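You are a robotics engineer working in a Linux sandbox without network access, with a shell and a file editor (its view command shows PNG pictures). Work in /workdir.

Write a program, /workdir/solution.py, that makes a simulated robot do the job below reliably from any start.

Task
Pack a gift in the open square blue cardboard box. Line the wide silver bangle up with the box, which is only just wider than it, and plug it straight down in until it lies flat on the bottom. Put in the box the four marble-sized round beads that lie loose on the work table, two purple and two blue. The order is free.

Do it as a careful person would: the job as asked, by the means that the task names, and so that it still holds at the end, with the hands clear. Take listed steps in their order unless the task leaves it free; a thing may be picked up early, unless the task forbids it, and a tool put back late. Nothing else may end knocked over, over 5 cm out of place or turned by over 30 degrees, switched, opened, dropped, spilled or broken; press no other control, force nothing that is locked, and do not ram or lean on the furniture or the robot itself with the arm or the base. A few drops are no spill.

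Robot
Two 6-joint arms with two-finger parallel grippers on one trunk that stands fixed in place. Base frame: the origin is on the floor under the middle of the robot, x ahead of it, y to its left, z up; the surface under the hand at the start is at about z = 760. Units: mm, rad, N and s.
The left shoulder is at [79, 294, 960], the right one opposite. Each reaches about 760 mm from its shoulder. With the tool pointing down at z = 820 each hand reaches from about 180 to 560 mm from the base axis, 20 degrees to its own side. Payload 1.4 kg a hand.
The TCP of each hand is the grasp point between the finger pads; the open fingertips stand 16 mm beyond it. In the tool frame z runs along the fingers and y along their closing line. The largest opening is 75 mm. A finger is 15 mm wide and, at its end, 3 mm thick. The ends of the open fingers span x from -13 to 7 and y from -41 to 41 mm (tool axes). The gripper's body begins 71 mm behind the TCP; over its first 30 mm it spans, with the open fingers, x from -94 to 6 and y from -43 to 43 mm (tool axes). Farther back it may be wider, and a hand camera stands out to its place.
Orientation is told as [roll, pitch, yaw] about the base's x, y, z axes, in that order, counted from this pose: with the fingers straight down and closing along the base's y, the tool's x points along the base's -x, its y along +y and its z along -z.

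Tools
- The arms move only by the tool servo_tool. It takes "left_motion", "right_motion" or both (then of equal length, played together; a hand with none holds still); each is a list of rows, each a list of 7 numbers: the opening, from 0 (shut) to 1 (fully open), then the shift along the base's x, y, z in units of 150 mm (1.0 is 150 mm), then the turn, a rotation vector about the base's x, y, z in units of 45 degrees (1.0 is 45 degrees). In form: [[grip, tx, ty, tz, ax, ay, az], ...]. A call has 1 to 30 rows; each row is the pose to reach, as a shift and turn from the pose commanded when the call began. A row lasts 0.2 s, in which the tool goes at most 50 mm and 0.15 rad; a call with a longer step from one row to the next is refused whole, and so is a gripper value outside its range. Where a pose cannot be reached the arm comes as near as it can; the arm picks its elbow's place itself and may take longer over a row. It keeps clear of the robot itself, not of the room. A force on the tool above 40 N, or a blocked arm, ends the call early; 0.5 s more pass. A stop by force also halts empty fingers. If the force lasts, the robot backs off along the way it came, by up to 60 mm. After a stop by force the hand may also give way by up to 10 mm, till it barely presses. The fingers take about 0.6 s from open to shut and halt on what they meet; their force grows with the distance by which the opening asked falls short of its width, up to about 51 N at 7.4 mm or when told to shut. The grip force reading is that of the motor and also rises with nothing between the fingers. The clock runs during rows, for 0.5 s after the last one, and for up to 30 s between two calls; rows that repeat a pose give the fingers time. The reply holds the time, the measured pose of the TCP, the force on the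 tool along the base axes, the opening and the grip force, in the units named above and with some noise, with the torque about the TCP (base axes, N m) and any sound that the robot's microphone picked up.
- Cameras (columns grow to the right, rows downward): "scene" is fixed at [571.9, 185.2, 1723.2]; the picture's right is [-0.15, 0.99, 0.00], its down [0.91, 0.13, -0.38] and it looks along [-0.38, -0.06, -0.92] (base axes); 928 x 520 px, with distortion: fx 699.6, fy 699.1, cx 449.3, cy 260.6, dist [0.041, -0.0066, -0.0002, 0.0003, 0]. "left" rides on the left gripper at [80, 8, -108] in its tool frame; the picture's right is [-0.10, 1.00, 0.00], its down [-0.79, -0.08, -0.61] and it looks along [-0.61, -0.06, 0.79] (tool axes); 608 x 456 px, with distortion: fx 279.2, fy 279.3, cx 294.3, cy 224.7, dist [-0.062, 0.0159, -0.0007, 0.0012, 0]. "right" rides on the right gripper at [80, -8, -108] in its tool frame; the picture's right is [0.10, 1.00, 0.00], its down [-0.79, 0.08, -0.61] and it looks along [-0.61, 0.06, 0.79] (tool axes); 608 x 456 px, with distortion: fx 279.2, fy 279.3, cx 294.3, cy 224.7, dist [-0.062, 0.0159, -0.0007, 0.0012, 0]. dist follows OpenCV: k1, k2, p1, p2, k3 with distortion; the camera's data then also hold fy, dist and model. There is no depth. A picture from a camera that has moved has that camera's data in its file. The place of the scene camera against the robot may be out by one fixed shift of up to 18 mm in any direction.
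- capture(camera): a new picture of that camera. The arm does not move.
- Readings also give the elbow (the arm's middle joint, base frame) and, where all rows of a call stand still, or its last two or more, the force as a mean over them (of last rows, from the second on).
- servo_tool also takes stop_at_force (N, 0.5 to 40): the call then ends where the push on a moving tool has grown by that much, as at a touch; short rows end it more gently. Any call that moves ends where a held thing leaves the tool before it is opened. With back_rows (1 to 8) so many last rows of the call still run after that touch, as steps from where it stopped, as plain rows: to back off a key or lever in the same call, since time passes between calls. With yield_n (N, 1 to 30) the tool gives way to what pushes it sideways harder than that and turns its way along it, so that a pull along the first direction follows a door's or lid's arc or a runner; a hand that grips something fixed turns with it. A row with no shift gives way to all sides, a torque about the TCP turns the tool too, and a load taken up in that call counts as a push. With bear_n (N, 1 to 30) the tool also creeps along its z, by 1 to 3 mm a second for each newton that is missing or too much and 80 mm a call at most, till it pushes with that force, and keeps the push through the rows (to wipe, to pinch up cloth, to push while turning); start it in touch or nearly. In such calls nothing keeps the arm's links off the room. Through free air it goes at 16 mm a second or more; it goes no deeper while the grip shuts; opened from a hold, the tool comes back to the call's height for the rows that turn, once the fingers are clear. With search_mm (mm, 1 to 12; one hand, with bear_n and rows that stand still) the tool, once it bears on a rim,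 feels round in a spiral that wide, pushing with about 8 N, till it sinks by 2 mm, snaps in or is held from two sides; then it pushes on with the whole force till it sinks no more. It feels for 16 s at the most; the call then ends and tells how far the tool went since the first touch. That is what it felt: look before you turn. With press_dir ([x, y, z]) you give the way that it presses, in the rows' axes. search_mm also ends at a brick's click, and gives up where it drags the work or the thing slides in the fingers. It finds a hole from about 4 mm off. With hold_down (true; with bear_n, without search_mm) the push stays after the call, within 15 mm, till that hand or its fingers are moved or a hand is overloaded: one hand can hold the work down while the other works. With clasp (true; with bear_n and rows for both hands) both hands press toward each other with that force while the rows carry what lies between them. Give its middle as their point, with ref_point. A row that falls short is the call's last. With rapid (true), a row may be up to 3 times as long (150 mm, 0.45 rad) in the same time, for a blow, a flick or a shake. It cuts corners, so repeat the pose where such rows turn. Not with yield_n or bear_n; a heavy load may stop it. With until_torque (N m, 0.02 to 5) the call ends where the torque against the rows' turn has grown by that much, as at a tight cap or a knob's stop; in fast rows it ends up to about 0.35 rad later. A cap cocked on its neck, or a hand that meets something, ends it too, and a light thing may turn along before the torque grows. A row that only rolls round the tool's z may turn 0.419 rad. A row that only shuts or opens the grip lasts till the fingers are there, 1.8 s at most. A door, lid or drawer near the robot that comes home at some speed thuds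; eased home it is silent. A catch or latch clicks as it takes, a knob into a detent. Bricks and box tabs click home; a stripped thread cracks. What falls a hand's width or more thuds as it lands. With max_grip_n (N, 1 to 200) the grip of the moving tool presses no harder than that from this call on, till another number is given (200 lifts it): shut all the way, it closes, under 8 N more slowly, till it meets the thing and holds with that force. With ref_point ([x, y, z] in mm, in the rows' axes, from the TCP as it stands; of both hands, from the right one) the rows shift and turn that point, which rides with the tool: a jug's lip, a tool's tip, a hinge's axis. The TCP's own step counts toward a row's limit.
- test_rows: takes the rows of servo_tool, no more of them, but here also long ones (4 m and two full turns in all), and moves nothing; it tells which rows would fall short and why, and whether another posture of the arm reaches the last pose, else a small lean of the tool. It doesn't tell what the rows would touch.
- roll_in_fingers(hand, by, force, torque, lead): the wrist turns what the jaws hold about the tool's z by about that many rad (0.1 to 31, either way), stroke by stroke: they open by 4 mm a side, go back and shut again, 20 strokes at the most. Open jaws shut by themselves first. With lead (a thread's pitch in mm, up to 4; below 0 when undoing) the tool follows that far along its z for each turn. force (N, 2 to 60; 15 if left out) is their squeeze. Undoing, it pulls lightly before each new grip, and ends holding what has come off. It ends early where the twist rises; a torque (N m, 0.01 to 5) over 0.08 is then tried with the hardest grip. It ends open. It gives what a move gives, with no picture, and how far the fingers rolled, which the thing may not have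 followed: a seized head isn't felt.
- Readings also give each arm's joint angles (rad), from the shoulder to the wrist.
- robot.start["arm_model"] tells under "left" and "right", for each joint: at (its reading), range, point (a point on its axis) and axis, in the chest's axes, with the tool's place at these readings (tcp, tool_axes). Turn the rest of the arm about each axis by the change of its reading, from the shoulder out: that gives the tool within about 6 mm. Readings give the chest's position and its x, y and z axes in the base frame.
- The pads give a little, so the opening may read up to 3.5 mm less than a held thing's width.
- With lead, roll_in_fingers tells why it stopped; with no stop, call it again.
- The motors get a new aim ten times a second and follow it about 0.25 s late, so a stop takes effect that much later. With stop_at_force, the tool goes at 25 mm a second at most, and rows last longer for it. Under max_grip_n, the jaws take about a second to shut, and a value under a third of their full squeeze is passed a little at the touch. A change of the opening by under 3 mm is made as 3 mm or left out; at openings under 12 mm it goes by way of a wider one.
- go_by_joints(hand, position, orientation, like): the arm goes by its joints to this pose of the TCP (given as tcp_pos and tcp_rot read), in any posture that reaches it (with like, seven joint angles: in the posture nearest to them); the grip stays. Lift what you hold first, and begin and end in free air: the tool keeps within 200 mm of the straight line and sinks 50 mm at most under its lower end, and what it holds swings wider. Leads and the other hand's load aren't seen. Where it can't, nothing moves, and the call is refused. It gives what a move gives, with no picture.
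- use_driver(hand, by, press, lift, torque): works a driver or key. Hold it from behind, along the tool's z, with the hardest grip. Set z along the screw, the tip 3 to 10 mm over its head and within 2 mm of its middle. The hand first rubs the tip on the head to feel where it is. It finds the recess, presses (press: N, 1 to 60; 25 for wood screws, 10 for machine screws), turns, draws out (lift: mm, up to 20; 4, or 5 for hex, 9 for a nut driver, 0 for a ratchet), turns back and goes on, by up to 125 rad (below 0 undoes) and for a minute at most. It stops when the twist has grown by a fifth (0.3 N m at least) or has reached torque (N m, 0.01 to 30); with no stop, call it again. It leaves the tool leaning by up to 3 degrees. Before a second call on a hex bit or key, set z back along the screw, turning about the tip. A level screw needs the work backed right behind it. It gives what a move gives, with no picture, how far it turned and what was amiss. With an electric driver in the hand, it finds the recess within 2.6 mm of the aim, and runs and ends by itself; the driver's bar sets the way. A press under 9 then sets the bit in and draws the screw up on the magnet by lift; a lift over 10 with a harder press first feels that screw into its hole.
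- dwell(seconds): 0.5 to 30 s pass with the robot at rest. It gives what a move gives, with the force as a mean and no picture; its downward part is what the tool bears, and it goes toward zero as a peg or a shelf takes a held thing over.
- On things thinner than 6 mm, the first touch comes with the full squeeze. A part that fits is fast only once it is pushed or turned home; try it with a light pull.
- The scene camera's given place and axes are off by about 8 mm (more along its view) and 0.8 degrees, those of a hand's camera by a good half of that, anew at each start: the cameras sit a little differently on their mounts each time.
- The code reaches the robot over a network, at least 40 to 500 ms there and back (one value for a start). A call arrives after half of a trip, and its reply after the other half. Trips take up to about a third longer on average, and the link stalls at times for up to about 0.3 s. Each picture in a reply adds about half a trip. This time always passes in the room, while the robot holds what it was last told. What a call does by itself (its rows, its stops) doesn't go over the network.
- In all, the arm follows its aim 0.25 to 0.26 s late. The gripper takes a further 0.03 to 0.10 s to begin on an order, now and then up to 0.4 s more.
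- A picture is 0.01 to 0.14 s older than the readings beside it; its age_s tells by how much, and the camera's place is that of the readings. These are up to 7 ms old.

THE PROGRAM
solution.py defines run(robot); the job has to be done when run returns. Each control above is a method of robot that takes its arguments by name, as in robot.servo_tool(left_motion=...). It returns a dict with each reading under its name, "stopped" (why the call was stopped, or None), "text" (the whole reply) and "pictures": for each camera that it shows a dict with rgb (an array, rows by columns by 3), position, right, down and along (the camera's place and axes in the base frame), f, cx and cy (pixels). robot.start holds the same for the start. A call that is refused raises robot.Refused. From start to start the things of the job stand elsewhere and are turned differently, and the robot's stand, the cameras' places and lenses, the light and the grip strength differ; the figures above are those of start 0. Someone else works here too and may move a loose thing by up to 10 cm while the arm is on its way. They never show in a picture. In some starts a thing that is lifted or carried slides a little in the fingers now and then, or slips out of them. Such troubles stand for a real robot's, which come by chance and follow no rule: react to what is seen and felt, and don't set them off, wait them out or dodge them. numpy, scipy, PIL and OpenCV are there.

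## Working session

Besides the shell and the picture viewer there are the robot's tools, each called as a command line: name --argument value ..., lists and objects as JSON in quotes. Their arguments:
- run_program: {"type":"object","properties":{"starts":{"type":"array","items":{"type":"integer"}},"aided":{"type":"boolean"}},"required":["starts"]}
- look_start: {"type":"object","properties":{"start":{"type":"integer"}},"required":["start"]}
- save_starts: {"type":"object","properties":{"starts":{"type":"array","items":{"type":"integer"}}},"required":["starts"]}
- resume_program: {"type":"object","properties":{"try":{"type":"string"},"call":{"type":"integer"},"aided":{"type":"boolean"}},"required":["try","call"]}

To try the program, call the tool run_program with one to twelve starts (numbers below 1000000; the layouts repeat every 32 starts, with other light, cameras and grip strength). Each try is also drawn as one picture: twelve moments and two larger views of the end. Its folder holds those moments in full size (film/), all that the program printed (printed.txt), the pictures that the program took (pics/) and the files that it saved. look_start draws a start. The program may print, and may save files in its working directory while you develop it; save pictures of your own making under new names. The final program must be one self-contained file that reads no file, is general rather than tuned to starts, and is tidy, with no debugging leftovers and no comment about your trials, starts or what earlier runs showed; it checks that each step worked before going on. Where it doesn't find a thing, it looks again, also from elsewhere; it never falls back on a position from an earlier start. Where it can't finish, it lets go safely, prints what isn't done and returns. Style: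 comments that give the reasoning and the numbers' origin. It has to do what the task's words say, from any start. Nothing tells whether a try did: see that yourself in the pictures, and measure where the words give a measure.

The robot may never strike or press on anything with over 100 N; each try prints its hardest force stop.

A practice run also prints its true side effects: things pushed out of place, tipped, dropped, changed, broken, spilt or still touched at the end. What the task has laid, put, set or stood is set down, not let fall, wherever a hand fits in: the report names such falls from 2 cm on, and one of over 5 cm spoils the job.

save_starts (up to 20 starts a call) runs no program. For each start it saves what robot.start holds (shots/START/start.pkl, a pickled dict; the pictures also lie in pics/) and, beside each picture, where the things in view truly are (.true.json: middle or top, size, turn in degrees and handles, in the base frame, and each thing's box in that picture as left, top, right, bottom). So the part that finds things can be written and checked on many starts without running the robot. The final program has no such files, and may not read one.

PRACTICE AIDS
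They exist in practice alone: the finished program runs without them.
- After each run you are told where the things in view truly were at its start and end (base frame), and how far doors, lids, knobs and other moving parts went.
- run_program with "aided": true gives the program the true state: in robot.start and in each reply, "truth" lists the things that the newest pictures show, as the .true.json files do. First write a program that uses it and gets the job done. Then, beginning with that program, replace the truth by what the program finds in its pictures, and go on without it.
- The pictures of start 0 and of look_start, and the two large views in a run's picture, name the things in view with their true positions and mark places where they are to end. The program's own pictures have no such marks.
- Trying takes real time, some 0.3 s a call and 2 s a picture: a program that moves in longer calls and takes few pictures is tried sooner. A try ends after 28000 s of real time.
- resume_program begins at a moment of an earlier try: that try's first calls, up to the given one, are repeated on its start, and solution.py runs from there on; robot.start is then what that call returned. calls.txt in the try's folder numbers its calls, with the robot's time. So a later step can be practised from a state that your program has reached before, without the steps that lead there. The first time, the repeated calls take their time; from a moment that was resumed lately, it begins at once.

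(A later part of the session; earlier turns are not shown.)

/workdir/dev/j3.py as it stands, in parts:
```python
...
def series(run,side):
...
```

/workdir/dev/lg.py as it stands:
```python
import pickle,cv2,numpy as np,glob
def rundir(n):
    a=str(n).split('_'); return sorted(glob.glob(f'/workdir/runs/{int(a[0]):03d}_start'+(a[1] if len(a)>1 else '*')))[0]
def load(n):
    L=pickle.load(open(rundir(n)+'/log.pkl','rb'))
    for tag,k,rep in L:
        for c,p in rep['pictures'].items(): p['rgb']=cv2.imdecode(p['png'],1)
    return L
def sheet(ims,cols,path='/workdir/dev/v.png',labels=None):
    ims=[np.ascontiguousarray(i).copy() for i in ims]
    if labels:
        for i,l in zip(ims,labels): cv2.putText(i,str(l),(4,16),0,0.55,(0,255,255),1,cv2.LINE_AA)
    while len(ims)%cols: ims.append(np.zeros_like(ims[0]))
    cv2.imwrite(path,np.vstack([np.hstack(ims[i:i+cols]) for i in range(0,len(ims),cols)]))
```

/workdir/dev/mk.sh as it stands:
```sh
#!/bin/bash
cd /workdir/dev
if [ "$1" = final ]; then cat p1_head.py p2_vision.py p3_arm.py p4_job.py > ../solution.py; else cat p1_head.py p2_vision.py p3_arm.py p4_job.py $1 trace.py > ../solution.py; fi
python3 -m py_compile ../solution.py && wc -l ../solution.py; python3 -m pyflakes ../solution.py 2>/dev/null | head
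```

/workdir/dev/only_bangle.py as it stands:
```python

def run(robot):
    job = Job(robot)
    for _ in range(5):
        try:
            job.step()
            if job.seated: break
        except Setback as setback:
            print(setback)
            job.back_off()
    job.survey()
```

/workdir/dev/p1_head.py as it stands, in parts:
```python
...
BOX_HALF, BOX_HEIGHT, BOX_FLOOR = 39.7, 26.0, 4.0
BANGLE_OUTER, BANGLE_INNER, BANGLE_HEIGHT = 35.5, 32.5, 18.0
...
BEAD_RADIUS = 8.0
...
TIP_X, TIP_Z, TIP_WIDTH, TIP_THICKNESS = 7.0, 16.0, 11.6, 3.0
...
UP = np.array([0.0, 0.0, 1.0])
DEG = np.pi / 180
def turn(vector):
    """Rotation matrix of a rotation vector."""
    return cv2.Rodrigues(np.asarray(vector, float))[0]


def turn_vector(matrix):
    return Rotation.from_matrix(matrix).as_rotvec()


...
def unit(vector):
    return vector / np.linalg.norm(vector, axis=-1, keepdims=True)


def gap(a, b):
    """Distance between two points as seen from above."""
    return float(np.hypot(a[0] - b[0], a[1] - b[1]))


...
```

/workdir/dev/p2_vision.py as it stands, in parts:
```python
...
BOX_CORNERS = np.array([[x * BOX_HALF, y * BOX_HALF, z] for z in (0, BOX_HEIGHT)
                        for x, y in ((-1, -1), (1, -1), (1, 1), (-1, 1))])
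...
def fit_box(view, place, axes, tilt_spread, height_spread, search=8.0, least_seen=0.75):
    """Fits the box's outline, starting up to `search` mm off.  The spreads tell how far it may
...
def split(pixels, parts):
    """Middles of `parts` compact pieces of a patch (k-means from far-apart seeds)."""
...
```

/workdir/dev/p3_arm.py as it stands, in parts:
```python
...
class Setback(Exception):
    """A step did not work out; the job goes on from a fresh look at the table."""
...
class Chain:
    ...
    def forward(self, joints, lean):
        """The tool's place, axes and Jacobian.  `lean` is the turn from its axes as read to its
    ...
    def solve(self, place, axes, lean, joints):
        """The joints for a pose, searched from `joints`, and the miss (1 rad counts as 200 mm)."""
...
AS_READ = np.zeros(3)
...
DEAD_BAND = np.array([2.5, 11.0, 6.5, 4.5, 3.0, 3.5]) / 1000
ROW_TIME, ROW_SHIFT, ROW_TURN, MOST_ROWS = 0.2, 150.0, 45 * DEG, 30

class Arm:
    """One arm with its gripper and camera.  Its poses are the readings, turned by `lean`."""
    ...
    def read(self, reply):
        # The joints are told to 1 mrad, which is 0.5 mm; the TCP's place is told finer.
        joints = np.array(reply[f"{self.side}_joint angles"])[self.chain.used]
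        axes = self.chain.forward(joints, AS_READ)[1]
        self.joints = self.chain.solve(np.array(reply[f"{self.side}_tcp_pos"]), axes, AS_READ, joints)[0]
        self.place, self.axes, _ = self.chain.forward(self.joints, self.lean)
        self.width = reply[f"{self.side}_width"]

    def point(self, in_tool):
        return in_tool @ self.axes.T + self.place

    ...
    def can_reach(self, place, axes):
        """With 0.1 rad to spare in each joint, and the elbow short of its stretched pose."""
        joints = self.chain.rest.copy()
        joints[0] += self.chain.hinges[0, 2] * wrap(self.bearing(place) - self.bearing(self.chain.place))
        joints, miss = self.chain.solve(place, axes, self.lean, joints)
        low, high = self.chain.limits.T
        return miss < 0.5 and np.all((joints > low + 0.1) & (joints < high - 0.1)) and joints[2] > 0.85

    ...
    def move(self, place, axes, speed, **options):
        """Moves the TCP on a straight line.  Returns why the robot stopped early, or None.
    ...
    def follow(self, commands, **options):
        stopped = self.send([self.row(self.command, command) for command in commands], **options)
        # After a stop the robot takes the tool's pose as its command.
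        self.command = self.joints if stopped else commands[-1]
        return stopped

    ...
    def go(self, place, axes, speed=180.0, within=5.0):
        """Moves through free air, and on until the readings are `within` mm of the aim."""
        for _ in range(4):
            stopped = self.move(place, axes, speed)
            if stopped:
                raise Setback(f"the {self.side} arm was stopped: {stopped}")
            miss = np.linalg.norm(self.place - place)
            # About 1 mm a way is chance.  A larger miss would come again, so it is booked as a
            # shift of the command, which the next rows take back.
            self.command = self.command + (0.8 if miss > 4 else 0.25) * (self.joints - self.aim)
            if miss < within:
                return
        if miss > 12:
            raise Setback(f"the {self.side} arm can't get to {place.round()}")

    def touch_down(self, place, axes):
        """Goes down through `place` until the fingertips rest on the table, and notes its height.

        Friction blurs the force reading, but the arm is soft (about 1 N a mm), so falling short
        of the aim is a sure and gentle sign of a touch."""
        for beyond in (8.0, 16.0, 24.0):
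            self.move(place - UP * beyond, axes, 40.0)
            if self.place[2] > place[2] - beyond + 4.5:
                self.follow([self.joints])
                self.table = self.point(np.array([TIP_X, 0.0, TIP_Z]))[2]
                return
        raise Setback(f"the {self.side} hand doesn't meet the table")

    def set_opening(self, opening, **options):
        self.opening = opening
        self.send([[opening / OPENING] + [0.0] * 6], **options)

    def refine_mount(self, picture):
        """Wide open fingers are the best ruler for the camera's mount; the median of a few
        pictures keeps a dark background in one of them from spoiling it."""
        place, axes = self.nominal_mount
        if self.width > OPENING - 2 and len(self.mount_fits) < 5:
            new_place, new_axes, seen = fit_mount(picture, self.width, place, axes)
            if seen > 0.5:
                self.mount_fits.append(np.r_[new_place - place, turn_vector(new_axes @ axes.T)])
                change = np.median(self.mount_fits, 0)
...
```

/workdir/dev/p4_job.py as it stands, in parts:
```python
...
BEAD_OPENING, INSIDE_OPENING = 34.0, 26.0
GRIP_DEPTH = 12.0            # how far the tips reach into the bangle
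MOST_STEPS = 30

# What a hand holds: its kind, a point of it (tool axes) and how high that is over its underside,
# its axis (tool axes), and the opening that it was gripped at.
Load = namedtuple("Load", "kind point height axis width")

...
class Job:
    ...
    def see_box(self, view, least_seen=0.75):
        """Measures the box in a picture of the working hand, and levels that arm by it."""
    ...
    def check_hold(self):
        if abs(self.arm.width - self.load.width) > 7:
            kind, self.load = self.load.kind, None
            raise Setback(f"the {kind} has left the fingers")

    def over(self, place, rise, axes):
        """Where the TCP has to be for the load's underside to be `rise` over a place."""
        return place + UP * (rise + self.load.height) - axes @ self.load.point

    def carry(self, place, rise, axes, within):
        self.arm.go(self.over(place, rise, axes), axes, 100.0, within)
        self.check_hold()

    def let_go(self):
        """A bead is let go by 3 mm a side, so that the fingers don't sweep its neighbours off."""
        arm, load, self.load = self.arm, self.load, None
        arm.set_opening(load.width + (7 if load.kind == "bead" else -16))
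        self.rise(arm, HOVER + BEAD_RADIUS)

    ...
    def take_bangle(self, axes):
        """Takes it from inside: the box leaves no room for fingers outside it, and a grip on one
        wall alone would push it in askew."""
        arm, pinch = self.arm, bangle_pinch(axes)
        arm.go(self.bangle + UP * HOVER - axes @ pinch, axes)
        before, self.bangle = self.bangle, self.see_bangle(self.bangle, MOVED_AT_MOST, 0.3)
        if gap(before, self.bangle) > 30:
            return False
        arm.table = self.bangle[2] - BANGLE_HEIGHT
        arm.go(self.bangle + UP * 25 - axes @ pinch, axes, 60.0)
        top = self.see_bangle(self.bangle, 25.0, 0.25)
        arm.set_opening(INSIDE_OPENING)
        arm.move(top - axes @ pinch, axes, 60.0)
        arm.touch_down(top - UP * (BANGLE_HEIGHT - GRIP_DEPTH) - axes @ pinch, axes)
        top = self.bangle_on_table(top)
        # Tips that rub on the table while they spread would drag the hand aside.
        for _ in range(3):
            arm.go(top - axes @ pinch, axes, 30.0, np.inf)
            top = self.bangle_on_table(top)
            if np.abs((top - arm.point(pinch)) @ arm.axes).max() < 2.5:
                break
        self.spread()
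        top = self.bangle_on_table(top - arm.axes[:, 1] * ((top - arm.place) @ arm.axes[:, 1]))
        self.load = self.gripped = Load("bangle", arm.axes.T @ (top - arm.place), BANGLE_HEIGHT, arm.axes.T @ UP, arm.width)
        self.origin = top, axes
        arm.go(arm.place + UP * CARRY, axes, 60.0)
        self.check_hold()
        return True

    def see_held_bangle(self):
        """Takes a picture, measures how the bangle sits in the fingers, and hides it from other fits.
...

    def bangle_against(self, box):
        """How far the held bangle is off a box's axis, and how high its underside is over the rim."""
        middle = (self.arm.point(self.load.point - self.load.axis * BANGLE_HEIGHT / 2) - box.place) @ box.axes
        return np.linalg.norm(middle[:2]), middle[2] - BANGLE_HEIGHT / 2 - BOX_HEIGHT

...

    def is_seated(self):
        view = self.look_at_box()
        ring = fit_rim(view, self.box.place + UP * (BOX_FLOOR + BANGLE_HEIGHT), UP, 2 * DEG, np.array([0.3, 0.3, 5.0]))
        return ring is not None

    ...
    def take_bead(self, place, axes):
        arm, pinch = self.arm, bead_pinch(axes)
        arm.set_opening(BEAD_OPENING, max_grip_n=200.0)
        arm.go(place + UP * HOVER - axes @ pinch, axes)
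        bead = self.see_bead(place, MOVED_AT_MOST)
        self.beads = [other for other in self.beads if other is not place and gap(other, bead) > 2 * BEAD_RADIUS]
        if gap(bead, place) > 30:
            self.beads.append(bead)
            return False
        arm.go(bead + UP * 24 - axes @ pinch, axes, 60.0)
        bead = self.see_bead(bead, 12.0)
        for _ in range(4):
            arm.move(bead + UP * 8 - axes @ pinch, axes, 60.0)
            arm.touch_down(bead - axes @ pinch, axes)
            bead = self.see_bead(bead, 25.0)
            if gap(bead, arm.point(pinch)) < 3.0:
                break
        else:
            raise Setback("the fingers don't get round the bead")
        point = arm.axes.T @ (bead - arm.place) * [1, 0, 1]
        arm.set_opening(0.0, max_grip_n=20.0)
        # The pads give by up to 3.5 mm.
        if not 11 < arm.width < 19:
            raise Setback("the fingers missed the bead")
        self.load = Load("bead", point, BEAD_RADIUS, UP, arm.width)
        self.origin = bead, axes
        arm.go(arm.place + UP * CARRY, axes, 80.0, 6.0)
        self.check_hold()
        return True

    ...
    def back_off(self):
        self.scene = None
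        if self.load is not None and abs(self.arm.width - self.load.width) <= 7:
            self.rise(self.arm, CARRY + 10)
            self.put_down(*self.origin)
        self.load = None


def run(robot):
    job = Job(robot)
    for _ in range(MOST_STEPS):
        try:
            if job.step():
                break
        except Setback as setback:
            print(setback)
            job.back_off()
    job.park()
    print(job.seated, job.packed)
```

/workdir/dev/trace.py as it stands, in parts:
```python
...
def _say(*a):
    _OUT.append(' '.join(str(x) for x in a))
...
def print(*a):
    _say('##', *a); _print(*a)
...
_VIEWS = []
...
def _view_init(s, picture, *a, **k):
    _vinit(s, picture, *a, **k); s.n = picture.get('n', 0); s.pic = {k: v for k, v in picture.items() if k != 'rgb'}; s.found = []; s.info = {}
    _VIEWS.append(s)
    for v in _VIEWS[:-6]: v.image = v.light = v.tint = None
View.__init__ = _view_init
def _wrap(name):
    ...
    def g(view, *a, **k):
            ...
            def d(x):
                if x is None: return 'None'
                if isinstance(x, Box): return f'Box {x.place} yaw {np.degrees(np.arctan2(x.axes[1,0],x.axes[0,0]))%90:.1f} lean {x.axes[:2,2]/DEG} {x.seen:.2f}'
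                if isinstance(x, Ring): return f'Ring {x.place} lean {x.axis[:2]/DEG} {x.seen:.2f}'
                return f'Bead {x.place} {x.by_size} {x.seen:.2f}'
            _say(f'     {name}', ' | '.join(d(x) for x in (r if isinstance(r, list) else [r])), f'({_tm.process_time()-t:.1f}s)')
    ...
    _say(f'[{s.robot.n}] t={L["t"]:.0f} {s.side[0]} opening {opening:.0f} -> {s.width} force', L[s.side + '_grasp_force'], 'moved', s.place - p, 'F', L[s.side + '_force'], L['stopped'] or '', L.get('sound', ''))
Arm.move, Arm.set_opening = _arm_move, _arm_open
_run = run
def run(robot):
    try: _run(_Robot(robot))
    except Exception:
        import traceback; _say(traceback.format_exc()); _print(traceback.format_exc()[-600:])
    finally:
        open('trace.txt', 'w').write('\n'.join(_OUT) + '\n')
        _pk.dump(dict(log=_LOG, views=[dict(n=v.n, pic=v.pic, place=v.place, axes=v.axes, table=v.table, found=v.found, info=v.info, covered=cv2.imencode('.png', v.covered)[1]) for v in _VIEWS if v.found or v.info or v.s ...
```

```bash
cd /workdir/dev && cp p4_job.py p4_old.py && cp p3_arm.py p3_old.py && python3 - <<'E'
import re
s=open('trace.py').read()
s=s.replace("for v in _VIEWS[:-6]: v.image = v.light = v.tint = None","for v in _VIEWS[:-6]:\n        if v.size[0] < 700: v.image = v.light = v.tint = None")
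s=s.replace("return f'Bead {x.place} {x.by_size} {x.seen:.2f}'","return f'Bead {x.place} {x.seen:.2f}'")
s=s.replace("Arm.move, Arm.set_opening = _arm_move, _arm_open","""Arm.move, Arm.set_opening = _arm_move, _arm_open
_follow = Arm.follow
def _arm_follow(s, commands, **k):
    import sys
    p, A = s.place, s.axes; r = _follow(s, commands, **k); L = s.robot.last
    if sys._getframe(1).f_code.co_name == 'press':
        _say(f'[{s.robot.n}] t={L["t"]:.0f} {s.side[0]} press moved', s.place - p, 'turned', turn_vector(s.axes @ A.T) / DEG, 'F', L[s.side + '_force'], L[s.side + '_ft_torque'], 'w', s.width, (r or '')[:200], L.get('sound', ''))
    return r
Arm.follow = _arm_follow""")
open('trace.py','w').write(s)

s=open('p3_arm.py').read()
s=s.replace('''ROW_TIME, ROW_SHIFT''','''# Each joint is a spring toward its command (N mm a rad); the wrist's are very soft.
STIFFNESS = np.array([80.0, 80.0, 80.0, 5.5, 5.5, 5.5]) * 1000
ROW_TIME, ROW_SHIFT''')
a=s.index('    def touch_down'); b=s.index('    def set_opening')
s=s[:a]+'''    def touch_down(self, place, axes):
        """Goes down through `place` until the fingertips rest on something.  Returns its height.

        Friction blurs the force reading, but the arm is soft (under 1 N a mm), so falling short
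        of the aim is a sure and gentle sign of a touch."""
        for beyond in (8.0, 16.0, 24.0):
            self.move(place - UP * beyond, axes, 40.0)
            if self.place[2] > place[2] - beyond + 4.5:
                self.follow([self.joints])
                return self.point(np.array([TIP_X, 0.0, TIP_Z]))[2]
        raise Setback(f"the {self.side} hand doesn't meet the table")

    def press(self, depth, force):
        """Pushes straight down for `depth`, up to `force`, and eases off again.

        An aim far below would bend the soft wrist aside.  So each joint's spring is wound up by
        just the torque that a plumb force at the TCP asks of it."""
        end = self.chain.solve(self.place - UP * depth, self.axes, self.lean, self.joints)[0]
        jacobian = self.chain.forward(end, self.lean)[2]
        end = end - force * jacobian[2] / STIFFNESS
        self.follow(list(np.linspace(self.command, end, 21)[1:]) + [end] * 4)
        for rows in (8, 2):
            self.follow(list(np.linspace(self.command, self.joints, rows + 1)[1:]))

'''+s[b:]
open('p3_arm.py','w').write(s)

s=open('p4_job.py').read()
s=s.replace('''# What a hand holds: its kind, a point of it (tool axes) and how high that is over its underside,
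# its axis (tool axes), and the opening that it was gripped at.
Load = namedtuple("Load", "kind point height axis width")''','''# What a hand holds: its kind, a bead's middle or that of the bangle's top, the bangle's axis (both
# in tool axes), and the opening that it was gripped at.
Load = namedtuple("Load", "kind point axis width")''')
s=s.replace('''GRIP_DEPTH = 12.0 ''','''DIP = 14 * DEG               # lowers the bangle's leading edge by 6 mm where it meets a corner's walls
PLUG_FORCE = 30.0            # push fits take up to 25 N
GRIP_DEPTH = 12.0 ''')
s=s.replace('''        return place + UP * (rise + self.load.height) - axes @ self.load.point
''','''        return place + UP * rise - self.underside(axes)
''').replace('''    def over(self, place, rise, axes):''','''    def underside(self, axes):
        """From the TCP to the middle of the load's underside."""
        if self.load.kind == "bead":
            return axes @ self.load.point - UP * BEAD_RADIUS
        return axes @ (self.load.point - self.load.axis * BANGLE_HEIGHT)

    def over(self, place, rise, axes):''')
s=s.replace('''arm.axes.T @ (top - arm.place), BANGLE_HEIGHT, arm.axes.T''','''arm.axes.T @ (top - arm.place), arm.axes.T''')
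s=s.replace('''Load("bead", point, BEAD_RADIUS, UP, arm.width)''','''Load("bead", point, None, arm.width)''')
s=s.replace('''        arm.touch_down(top - UP''','''        arm.table = arm.touch_down(top - UP''').replace('''            arm.touch_down(bead - axes''','''            arm.table = arm.touch_down(bead - axes''')
a=s.index('    def bangle_against'); b=s.index('    def is_seated')
s=s[:a]+'''    def bangle_offset(self, touching=False):
        """Looks where the middle of the held bangle's underside is from that of the box's mouth."""
        view = self.see_held_bangle()
        if touching:
            # The box may have been tipped, so it must not serve as a level now.
            box = fit_box(view, self.box.place, self.box.axes, 1.5 * DEG, 3.0, 12.0, 0.5)
            self.box = box or self.box
        if not (box if touching else self.see_box(view, 0.6)):
            raise Setback("the box isn't to be seen under the bangle")
        return self.arm.place + self.underside(self.arm.axes) - self.box.place - UP * BOX_HEIGHT

    def corner(self, axes):
        """The level way to a corner of the box, and tool axes that dip the bangle toward it.
        A way across the arm is best: only its first joint moves, so the height holds."""
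        arm = self.arm
        outward = unit((self.box.place - arm.chain.pivots[0]) * [1, 1, 0])
        for way in sorted(unit(BOX_CORNERS[:4] @ self.box.axes.T * [1, 1, 0]), key=lambda way: abs(way @ outward + 0.01)):
            dipped = turn(np.cross(UP, way) * DIP) @ axes
            if arm.can_reach(self.over(self.box.place, BOX_HEIGHT, dipped), dipped):
                return way, dipped
        return -outward, turn(np.cross(UP, -outward) * DIP) @ axes

    def dip(self, way, axes):
        """Lowers the bangle's leading edge into the box, 4 mm short of the corner's walls."""
        aim = -4.0 * way
        self.carry(self.box.place + aim, BOX_HEIGHT + 20, axes, 5.0)
        for _ in range(8):
            offset = self.bangle_offset()
            miss = gap(offset, aim)
            if miss < 3.5 and abs(offset[2] - 1) < 2:
                return
            height = 20 if miss > 10 else 12 if miss > 3 or offset[2] > 16 else 1
            self.arm.go(self.over(self.box.place + aim, BOX_HEIGHT + height, axes), axes, 40.0, np.inf)
            self.check_hold()
        raise Setback("the bangle can't be lined up with the box")

    def shove(self, way, axes):
        """Leans the dipped edge against both walls of the corner, so that the light box slides a
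        few mm into line.  Returns whether it did."""
        for _ in range(3):
            self.arm.move(self.over(self.box.place + 8.0 * way, BOX_HEIGHT, axes), axes, 20.0)
            self.check_hold()
            offset = self.bangle_offset(touching=True)
            print(f"shove along {offset @ way:.1f} across {offset @ np.cross(UP, way):.1f} height {offset[2]:.1f}")
            if offset @ way > 5:
                return False
            if offset @ way > 0 and abs(offset @ np.cross(UP, way)) < 2:
                break
        return True

    def plug_bangle(self, axes):
        """The box is 1.2 mm a side wider than the bangle; the arm hits a place to 2 or 3 mm.  And a
        bangle that lands on the rim sticks there.  So it is lined up by touch, with one edge
        dipped into a corner, and only then levelled and pushed straight down."""
        arm = self.arm
        for _ in range(3):
            way, dipped = self.corner(axes)
            self.dip(way, dipped)
            if self.shove(way, dipped):
                break
        else:
            raise Setback("the bangle doesn't find the box's mouth")
        middle = np.r_[(arm.place + self.underside(arm.axes))[:2], self.box.place[2]]
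        arm.move(self.over(middle + 4.0 * way, BOX_HEIGHT - 8, axes), axes, 10.0)
        offset = self.bangle_offset(touching=True)
        print(f"flat along {offset @ way:.1f} across {offset @ np.cross(UP, way):.1f} height {offset[2]:.1f}")
        arm.press(offset[2] + BOX_HEIGHT - BOX_FLOOR, PLUG_FORCE)
        self.bangle = None
        self.let_go()

'''+s[b:]
open('p4_job.py','w').write(s)
s=open('only_bangle.py').read().replace('range(5)','range(4)').replace("            job.back_off()\n","            break\n")
open('only_bangle.py','w').write(s)
E
./mk.sh only_bangle.py
```

```text
1421 ../solution.py
```

run_program --starts '[1,2]' --aided true

```text
start 1: the program ran to its end; ended at 73 s after 45 calls; force stops 0; side effects: none; picture: runs/015_start1/film.png
truly, at the start (base frame, mm): silver bangle middle [380.0, 260.0, 769.0], turned 3.0 degrees; gift box middle [414.0, 48.0, 773.0], turned -94.0 degrees; large amethyst bead middle [313.0, -301.0, 768.0], turned 20.0 degrees; large amethyst bead middle [266.0, 387.0, 768.0], turned 56.0 degrees; large lapis bead middle [296.0, -238.0, 768.0], turned -101.0 degrees; large lapis bead middle [287.0, -132.0, 768.0], turned -18.0 degrees; round pendant blank middle [566.0, -82.0, 761.0], turned -90.0 degrees; peacock pendant middle [588.0, -3.0, 766.0], turned -90.0 degrees; chain-nose pliers middle [580.0, 97.0, 764.0], turned -90.0 degrees; round-nose pliers handle middle [589.0, -265.0, 764.0], turned to -0.0 degrees (shut 17.0, open 0.0); stone bead link middle [609.0, -18.0, 764.0], turned -90.0 degrees; wire-wrapped silk bead middle [626.0, -44.0, 765.0], turned -91.0 degrees; stone bead link middle [609.0, 13.0, 764.0], turned 90.0 degrees; stone bead link middle [639.0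, -68.0, 764.0], turned 174.0 degrees; round-nose pliers middle [613.0, -292.0, 764.0], turned 28.0 degrees; howlite bead middle [560.0, -355.0, 764.0], turned 4.0 degrees
truly, at the end (base frame, mm): silver bangle middle [409.0, 44.0, 773.0], turned -26.0 degrees; gift box middle [409.0, 44.0, 773.0], turned -92.0 degrees; large amethyst bead middle [313.0, -301.0, 768.0], turned 20.0 degrees; large amethyst bead middle [266.0, 387.0, 768.0], turned 56.0 degrees; large lapis bead middle [296.0, -238.0, 768.0], turned -101.0 degrees; large lapis bead middle [287.0, -132.0, 768.0], turned -18.0 degrees; leather polishing block middle [570.0, -530.0, 772.0], turned -20.0 degrees; howlite bead middle [560.0, -355.0, 764.0], turned 4.0 degrees
truly, parts that move: round-nose pliers handle turns from 17 (shut) to 0 (open) degrees: -0 at the start, -0 to -0 on the way, -0 at the end; chain-nose pliers handle turns from 17 (shut) to 0 (open) degrees: -0 at the start, -0 to -0 on the way, -0 at the end; flat-nose pliers handle turns from 17 (shut) to 0 (open) degrees: -0 at the start, -0 to -0 on the way, -0 at the end
shove along 0.4 across 0.2 height -2.8
flat along -1.5 across 1.2 height -9.0

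start 2: the program ran to its end; ended at 82 s after 51 calls; force stops 0; side effects: none; picture: runs/015_start2/film.png
truly, at the start (base frame, mm): silver bangle middle [484.0, 127.0, 769.0], turned -60.0 degrees; gift box middle [496.0, 6.0, 773.0], turned 68.0 degrees; large amethyst bead middle [495.0, -247.0, 768.0], turned -170.0 degrees; large amethyst bead middle [401.0, 363.0, 768.0], turned 63.0 degrees; large lapis bead middle [361.0, -200.0, 768.0], turned 163.0 degrees; large lapis bead middle [478.0, -115.0, 768.0], turned -39.0 degrees; round pendant blank middle [616.0, -132.0, 761.0], turned -90.0 degrees; peacock pendant middle [638.0, -53.0, 766.0], turned -90.0 degrees; stone bead link middle [659.0, -68.0, 764.0], turned -90.0 degrees; chain-nose pliers middle [630.0, 47.0, 764.0], turned -90.0 degrees; stone bead link middle [659.0, -37.0, 764.0], turned 90.0 degrees; wire-wrapped silk bead middle [676.0, -94.0, 765.0], turned -91.0 degrees; round-nose pliers handle middle [639.0, -315.0, 764.0], turned to -0.0 degrees (shut 17.0, open 0.0); flat-nose pliers middle [657.0, 273.0, 764.0], turned -18.0 degrees
truly, at the end (base frame, mm): silver bangle middle [464.0, 6.0, 774.0], turned -72.0 degrees; gift box middle [465.0, 5.0, 773.0], turned 69.0 degrees; large amethyst bead middle [495.0, -247.0, 768.0], turned -170.0 degrees; large amethyst bead middle [401.0, 363.0, 768.0], turned 63.0 degrees; large lapis bead middle [361.0, -200.0, 768.0], turned 163.0 degrees; large lapis bead middle [478.0, -115.0, 768.0], turned -39.0 degrees; howlite bead middle [610.0, -405.0, 764.0], turned 4.0 degrees
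truly, parts that move: round-nose pliers handle turns from 17 (shut) to 0 (open) degrees: -0 at the start, -0 to -0 on the way, -0 at the end; chain-nose pliers handle turns from 17 (shut) to 0 (open) degrees: -0 at the start, -0 to -0 on the way, -0 at the end; flat-nose pliers handle turns from 17 (shut) to 0 (open) degrees: -0 at the start, -0 to -0 on the way, -0 at the end
shove along -0.4 across -1.7 height -3.8
shove along -0.5 across -1.5 height -3.8
shove along -0.8 across -0.8 height -4.0
flat along -2.1 across 2.1 height -10.0
```

```bash
cd /workdir/dev && python3 tt.py 15_1 26 44; echo; python3 tt.py 15_2 26 50
```

```text
[26] t=44 l to [411.4 59.6 821.6] rpy [13.6 -3.3 -34.4] err [-1.1 -1.8 -1.9] F [-5.0, 4.8, -0.7] w 48.9
[27] left TRUE ban(415,47,811/14) box(414,48,773/0) | Ring [415.9 56.5 815.1] lean [-10.7 -7.3] 0.20 | Box [416.4 59.5 756.5] yaw 87.4 lean [0.1 -0.6] 0.99
[28] t=46 l to [410.4 60.5 815.9] rpy [13.6 -3.3 -34.4] err [-1 -1.1 -2.5] F [0.0, 0.9, -0.4] w 48.9
[29] left TRUE ban(414,48,805/14) box(414,48,773/0) | Ring [414.9 58.1 808.8] lean [-11.1 -7.4] 0.19 | Box [416.9 58.9 755.9] yaw 87.3 lean [-0.2 0.1] 1.00
[30] t=48 l to [410.6 60.6 805.1] rpy [13.6 -3.3 -34.4] err [0 -0.2 -0.7] F [-0.1, -0.5, 0.1] w 48.9
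[31] left TRUE ban(414,48,796/14) box(414,48,773/0) | Ring [416.1 59 799.9] lean [-11.3 -7.4] 0.22 | Box [417.6 60.4 756] yaw 87.6 lean [-0.1 -0.2] 0.99
[32] t=50 l to [402.5 53.7 803.8] rpy [13.6 -3.3 -34.4] err [0.1 2.8 -2.5] F [0.0, 0.8, -0.7] w 48.9
[33] left TRUE ban(407,46,793/15) box(410,47,773/0) | Ring [408.1 55.2 796.7] lean [-11 -7.9] 0.22 | Box [411.7 58.2 756] yaw 88.4 lean [-0 -0.1] 0.98
## shove along 0.4 across 0.2 height -2.8
[34] t=52 l to [403.7 57.6 797.2] rpy [0 0 -34] err [1.7 1.2 1.4] F [-4.9, 3.1, 1.0] w 49.1
[35] left TRUE ban(408,46,790/2) box(408,46,775/2) | Ring [410.4 56.9 792.5] lean [-2.4 1] 0.29 | Box [409.3 56.5 757.4] yaw 89.2 lean [1.3 1.6] 0.93
## flat along -1.5 across 1.2 height -9.0
[36] t=58 l press moved [1.3 -3.6 -19.2] turned [-1.9 0.1 -0.4] F [-2.6, 2.3, 30.8] [-0.16, 0.19, -0.07] w 49.1
[37] t=61 l press moved [-0.2 0.6 2.7] turned [-0.1 -0.1 0.1] F [6.3, -2.4, -0.5] [0.0, 0.09, 0.0] w 49.1
[38] t=62 l press moved [0.1 0.4 -0.1] turned [0 0 0] F [0.2, 0.0, 0.0] [0.03, 0.0, -0.03] w 49.1
[39] t=63 l opening 33 -> 33.3 force 0.2 moved [-0.3 0.3 -0] F [-1.1, 1.5, -1.2]
[40] t=65 l to [406.3 56.4 818.8] rpy [-0.8 -1.3 -34.4] err [0.1 0.6 -1.5] F [-1.9, 0.5, -3.5] w 33.3
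[41] t=66 l opening 75 -> 74.9 force 0.0 moved [0.5 -0.4 1.6] F [1.6, -0.3, -1.9]
[42] t=68 l to [409.3 56.5 847.4] rpy [0 -15 -34.9] err [1.3 1.2 0.7] F [6.6, -4.3, -0.2] w 74.9
[43] left TRUE ban(409,44,773/0) box(409,44,773/0) | Box [412 53.3 756.2] yaw 88.9 lean [-0.1 0.8] 1.00 | Ring [411.5 54.2 779.1] lean [0.4 1.7] 0.69
[44] t=72 l to [240 515 950] rpy [0 0 50] err [0.6 0.8 2.4] F [-3.3, -5.1, -1.6] w 74.9

[26] left TRUE ban(484,128,769/1) box(496,6,773/0) | Ring [482.3 118.5 780.6] lean [0.3 -0.5] 0.24
[27] t=44 l to [481.8 118.7 827.7] rpy [-0 -15 -23.5] err [-1.2 0.6 -3.5] F [-4.4, 2.0, -3.6] w 51.0
[28] t=47 l to [491.9 -7.1 835.6] rpy [13.1 -21.4 -39.3] err [0.8 0.8 1.1] F [6.3, -3.4, 0.2] w 51.0
[29] left TRUE ban(501,10,816/13) box(496,6,773/0) | Ring [494.6 -5.8 830] lean [-12.8 -6.8] 0.13 | Box [492.1 -9.7 765.9] yaw 70.3 lean [-0.4 0.3] 0.97
[30] t=49 l to [489.2 -10.2 827.4] rpy [13.1 -21.4 -39.3] err [0.3 0.7 0.8] F [3.3, -4.0, 0.2] w 51.0
[31] left TRUE ban(498,7,808/13) box(496,6,773/0) | Ring [491.5 -9 821.5] lean [-12 -5.8] 0.18 | Box [491.3 -9.6 765.1] yaw 70.2 lean [-0 0.1] 0.97
[32] t=51 l to [488.9 -10.1 816.2] rpy [13.1 -21.4 -39.3] err [-0.2 0.7 1.6] F [1.1, -0.5, 1.2] w 51.0
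[33] left TRUE ban(497,8,797/13) box(496,6,773/0) | Ring [490.7 -8.8 810.2] lean [-14.5 -3.9] 0.21 | Box [491.5 -10 765.5] yaw 70.3 lean [-0.4 0.1] 0.98
[34] t=54 l to [477.4 -15.2 816] rpy [13.1 -21.4 -39.3] err [0.5 2.6 -3.8] F [5.3, -3.8, -2.6] w 51.0
[35] left TRUE ban(487,5,792/13) box(489,4,773/1) | Ring [479.8 -12 805.5] lean [-12.6 -6.6] 0.13 | Box [484.1 -11.7 765.9] yaw 71.3 lean [-0.5 -0.3] 0.99
## shove along -0.4 across -1.7 height -3.8
[36] t=56 l to [470.9 -17.6 815.9] rpy [13.1 -21.4 -39.3] err [0.8 2.2 -4] F [5.2, -3.7, -1.2] w 51.0
[37] left TRUE ban(481,2,792/14) box(483,2,773/0) | Ring [473.5 -14.9 805.4] lean [-12.7 -6.2] 0.19 | Box [477.7 -14.4 765.8] yaw 71.1 lean [-0.3 0] 0.98
## shove along -0.5 across -1.5 height -3.8
[38] t=59 l to [464.5 -20.2 815.7] rpy [13.1 -21.4 -39.3] err [1.4 2.1 -4.3] F [5.6, -2.8, -2.3] w 51.0
[39] left TRUE ban(476,0,791/14) box(478,0,773/0) | Ring [467.9 -17.6 804.8] lean [-13 -6.5] 0.20 | Box [471.5 -16.6 765.4] yaw 71.4 lean [-0.1 -0.1] 0.98
## shove along -0.8 across -0.8 height -4.0
[40] t=61 l to [467.8 -17.1 808.3] rpy [0 -15 -35.2] err [2.7 0.8 4] F [-9.7, 6.0, 0.7] w 51.0
[41] left TRUE ban(476,-3,794/2) box(475,-4,778/6) | Ring [471.1 -16.5 805.2] lean [-2.2 0.8] 0.28 | Box [469 -15.8 771.2] yaw 73.2 lean [1.9 1.1] 0.76
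## flat along -2.1 across 2.1 height -10.0
[42] t=68 l press moved [-18.5 10.1 -28.6] turned [2.6 4.1 -0.4] F [5.1, -4.6, 21.6] [-0.53, -0.11, 0.02] w 51.3
[43] t=70 l press moved [5.6 -2.8 9] turned [-1 -1.5 0.1] F [-2.4, 2.5, 0.0] [-0.05, -0.04, 0.0] w 51.3
[44] t=71 l press moved [0.8 0.3 0.7] turned [0 -0.2 0.1] F [0.4, -1.2, 0.4] [0.01, 0.08, -0.03] w 51.3
[45] t=72 l opening 35 -> 34.8 force 0.1 moved [0.4 -0.6 0.3] F [3.0, -1.8, 0.7]
[46] t=74 l to [458.8 -9.2 828] rpy [1.1 -13.6 -35.8] err [1.3 -0.7 0.7] F [0.1, 1.3, -2.2] w 34.8
[47] t=75 l opening 75 -> 74.8 force 0.1 moved [0.4 0 0.9] F [-0.2, 1.1, -2.3]
[48] t=77 l to [469 -15.8 861.2] rpy [-0 -15 -37.7] err [1.4 -0.3 3.5] F [-11.0, 7.6, -1.7] w 74.8
[49] left TRUE ban(464,6,774/1) box(465,5,773/0) | None | Box [459.7 -6.6 762.5] yaw 71.8 lean [0.9 -0.2] 0.98 | Ring [460.9 -7 781.5] lean [-0.1 0.9] 0.53
[50] t=82 l to [240 515 950] rpy [0 0 50] err [1.2 -2.3 0.4] F [-2.6, -5.6, -2.9] w 74.8
```

```bash
cd /workdir/dev && cat > j4.py <<'E'
from j3 import *
for a in sys.argv[1:]:
    run,side=(a.split(':')+['left'])[:2]
    L={e[1]:e[3] for e in pickle.load(open(rundir(run)+'/trace.pkl','rb'))['log'][1:]}
    for o in series(run,side):
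        r=L[o['n']]
        if r[side+'_force'][2]<12 or o['stop']: continue
        J=o['ch'].forward(o['q'],AS_READ)[2]
        w=np.r_[np.array(r[side+'_force'])/1000,r[side+'_ft_torque']]
        d=o['q']-o['c']; t=J.T@w
        print(run,o['n'],'q',np.round(o['q'],2).tolist(),'F',r[side+'_force'],r[side+'_ft_torque'],r.get(side+'_mean force'),'\n   dq',d*1000,'tau',np.round(t,2).tolist(),'Jz',J[2],'\n   ratio',t/d)
E
python3 j4.py 15_1 15_2 12_0 12_1
```

```text
15_1 36 q [0.6, 1.02, 1.09, 1.1, 1.54, 0.0] F [-2.6, 2.3, 30.8] [-0.16, 0.19, -0.07] [-2.72, 2.36, 30.7] 
   dq [  -3.6 -139.2  -55.3  323.9  -36.7   -9.9] tau [-0.09, -11.8, -4.38, 2.78, -0.32, -0.06] Jz [  -0.  -404.9 -179.3   61.5   -5.     1.3] 
   ratio [25.7 84.8 79.3  8.6  8.6  6.4]
15_2 42 q [0.65, 0.93, 1.23, 0.68, 1.53, 0.04] F [5.1, -4.6, 21.6] [-0.53, -0.11, 0.02] [5.28, -4.93, 21.74] 
   dq [   4.5 -147.8  -97.7 -218.3  -49.4    5.3] tau [0.22, -11.9, -8.39, -2.69, -0.59, 0.19] Jz [  -0.  -477.3 -265.2  -28.6   -7.8    2.1] 
   ratio [49.  80.5 85.9 12.3 11.9 35.1]
12_0 46 q [0.7, 0.58, 1.9, 0.7, 1.56, -0.01] F [-3.8, 3.1, 20.5] [-0.5, -0.34, 0.0] None 
   dq [  5.7 -89.8 -25.1 101.4   5.3   4.2] tau [0.04, -5.64, -1.59, 1.68, -0.22, 0.01] Jz [  -0.  -288.3 -143.9   53.4   -1.9    0.6] 
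   ratio [  7.1  62.8  63.5  16.6 -40.9   1.2]
12_0 47 q [0.7, 0.6, 1.9, 0.68, 1.56, -0.01] F [0.4, -0.3, 17.4] [0.0, -0.01, 0.0] [-1.23, 0.71, 17.61] 
   dq [  4.5 -71.5 -27.5  81.5   7.3   5. ] tau [-0.01, -5.16, -2.68, 0.79, -0.02, 0.01] Jz [  -0.  -290.7 -142.3   52.4   -1.6    0.5] 
   ratio [-2.2 72.1 97.4  9.6 -2.3  1.6]
12_1 36 q [0.6, 1.04, 0.98, 1.22, 1.57, 0.01] F [-0.7, 1.5, 19.3] [-0.32, -0.85, -0.01] None 
   dq [ -0.4 -98.5 -47.8 121.8   6.3  -1.2] tau [-0.35, -8.56, -3.98, 0.71, 0.36, -0.03] Jz [  -0.  -408.8 -181.7   65.3    0.1   -0.1] 
   ratio [925.9  86.9  83.3   5.9  56.5  24.3]
```

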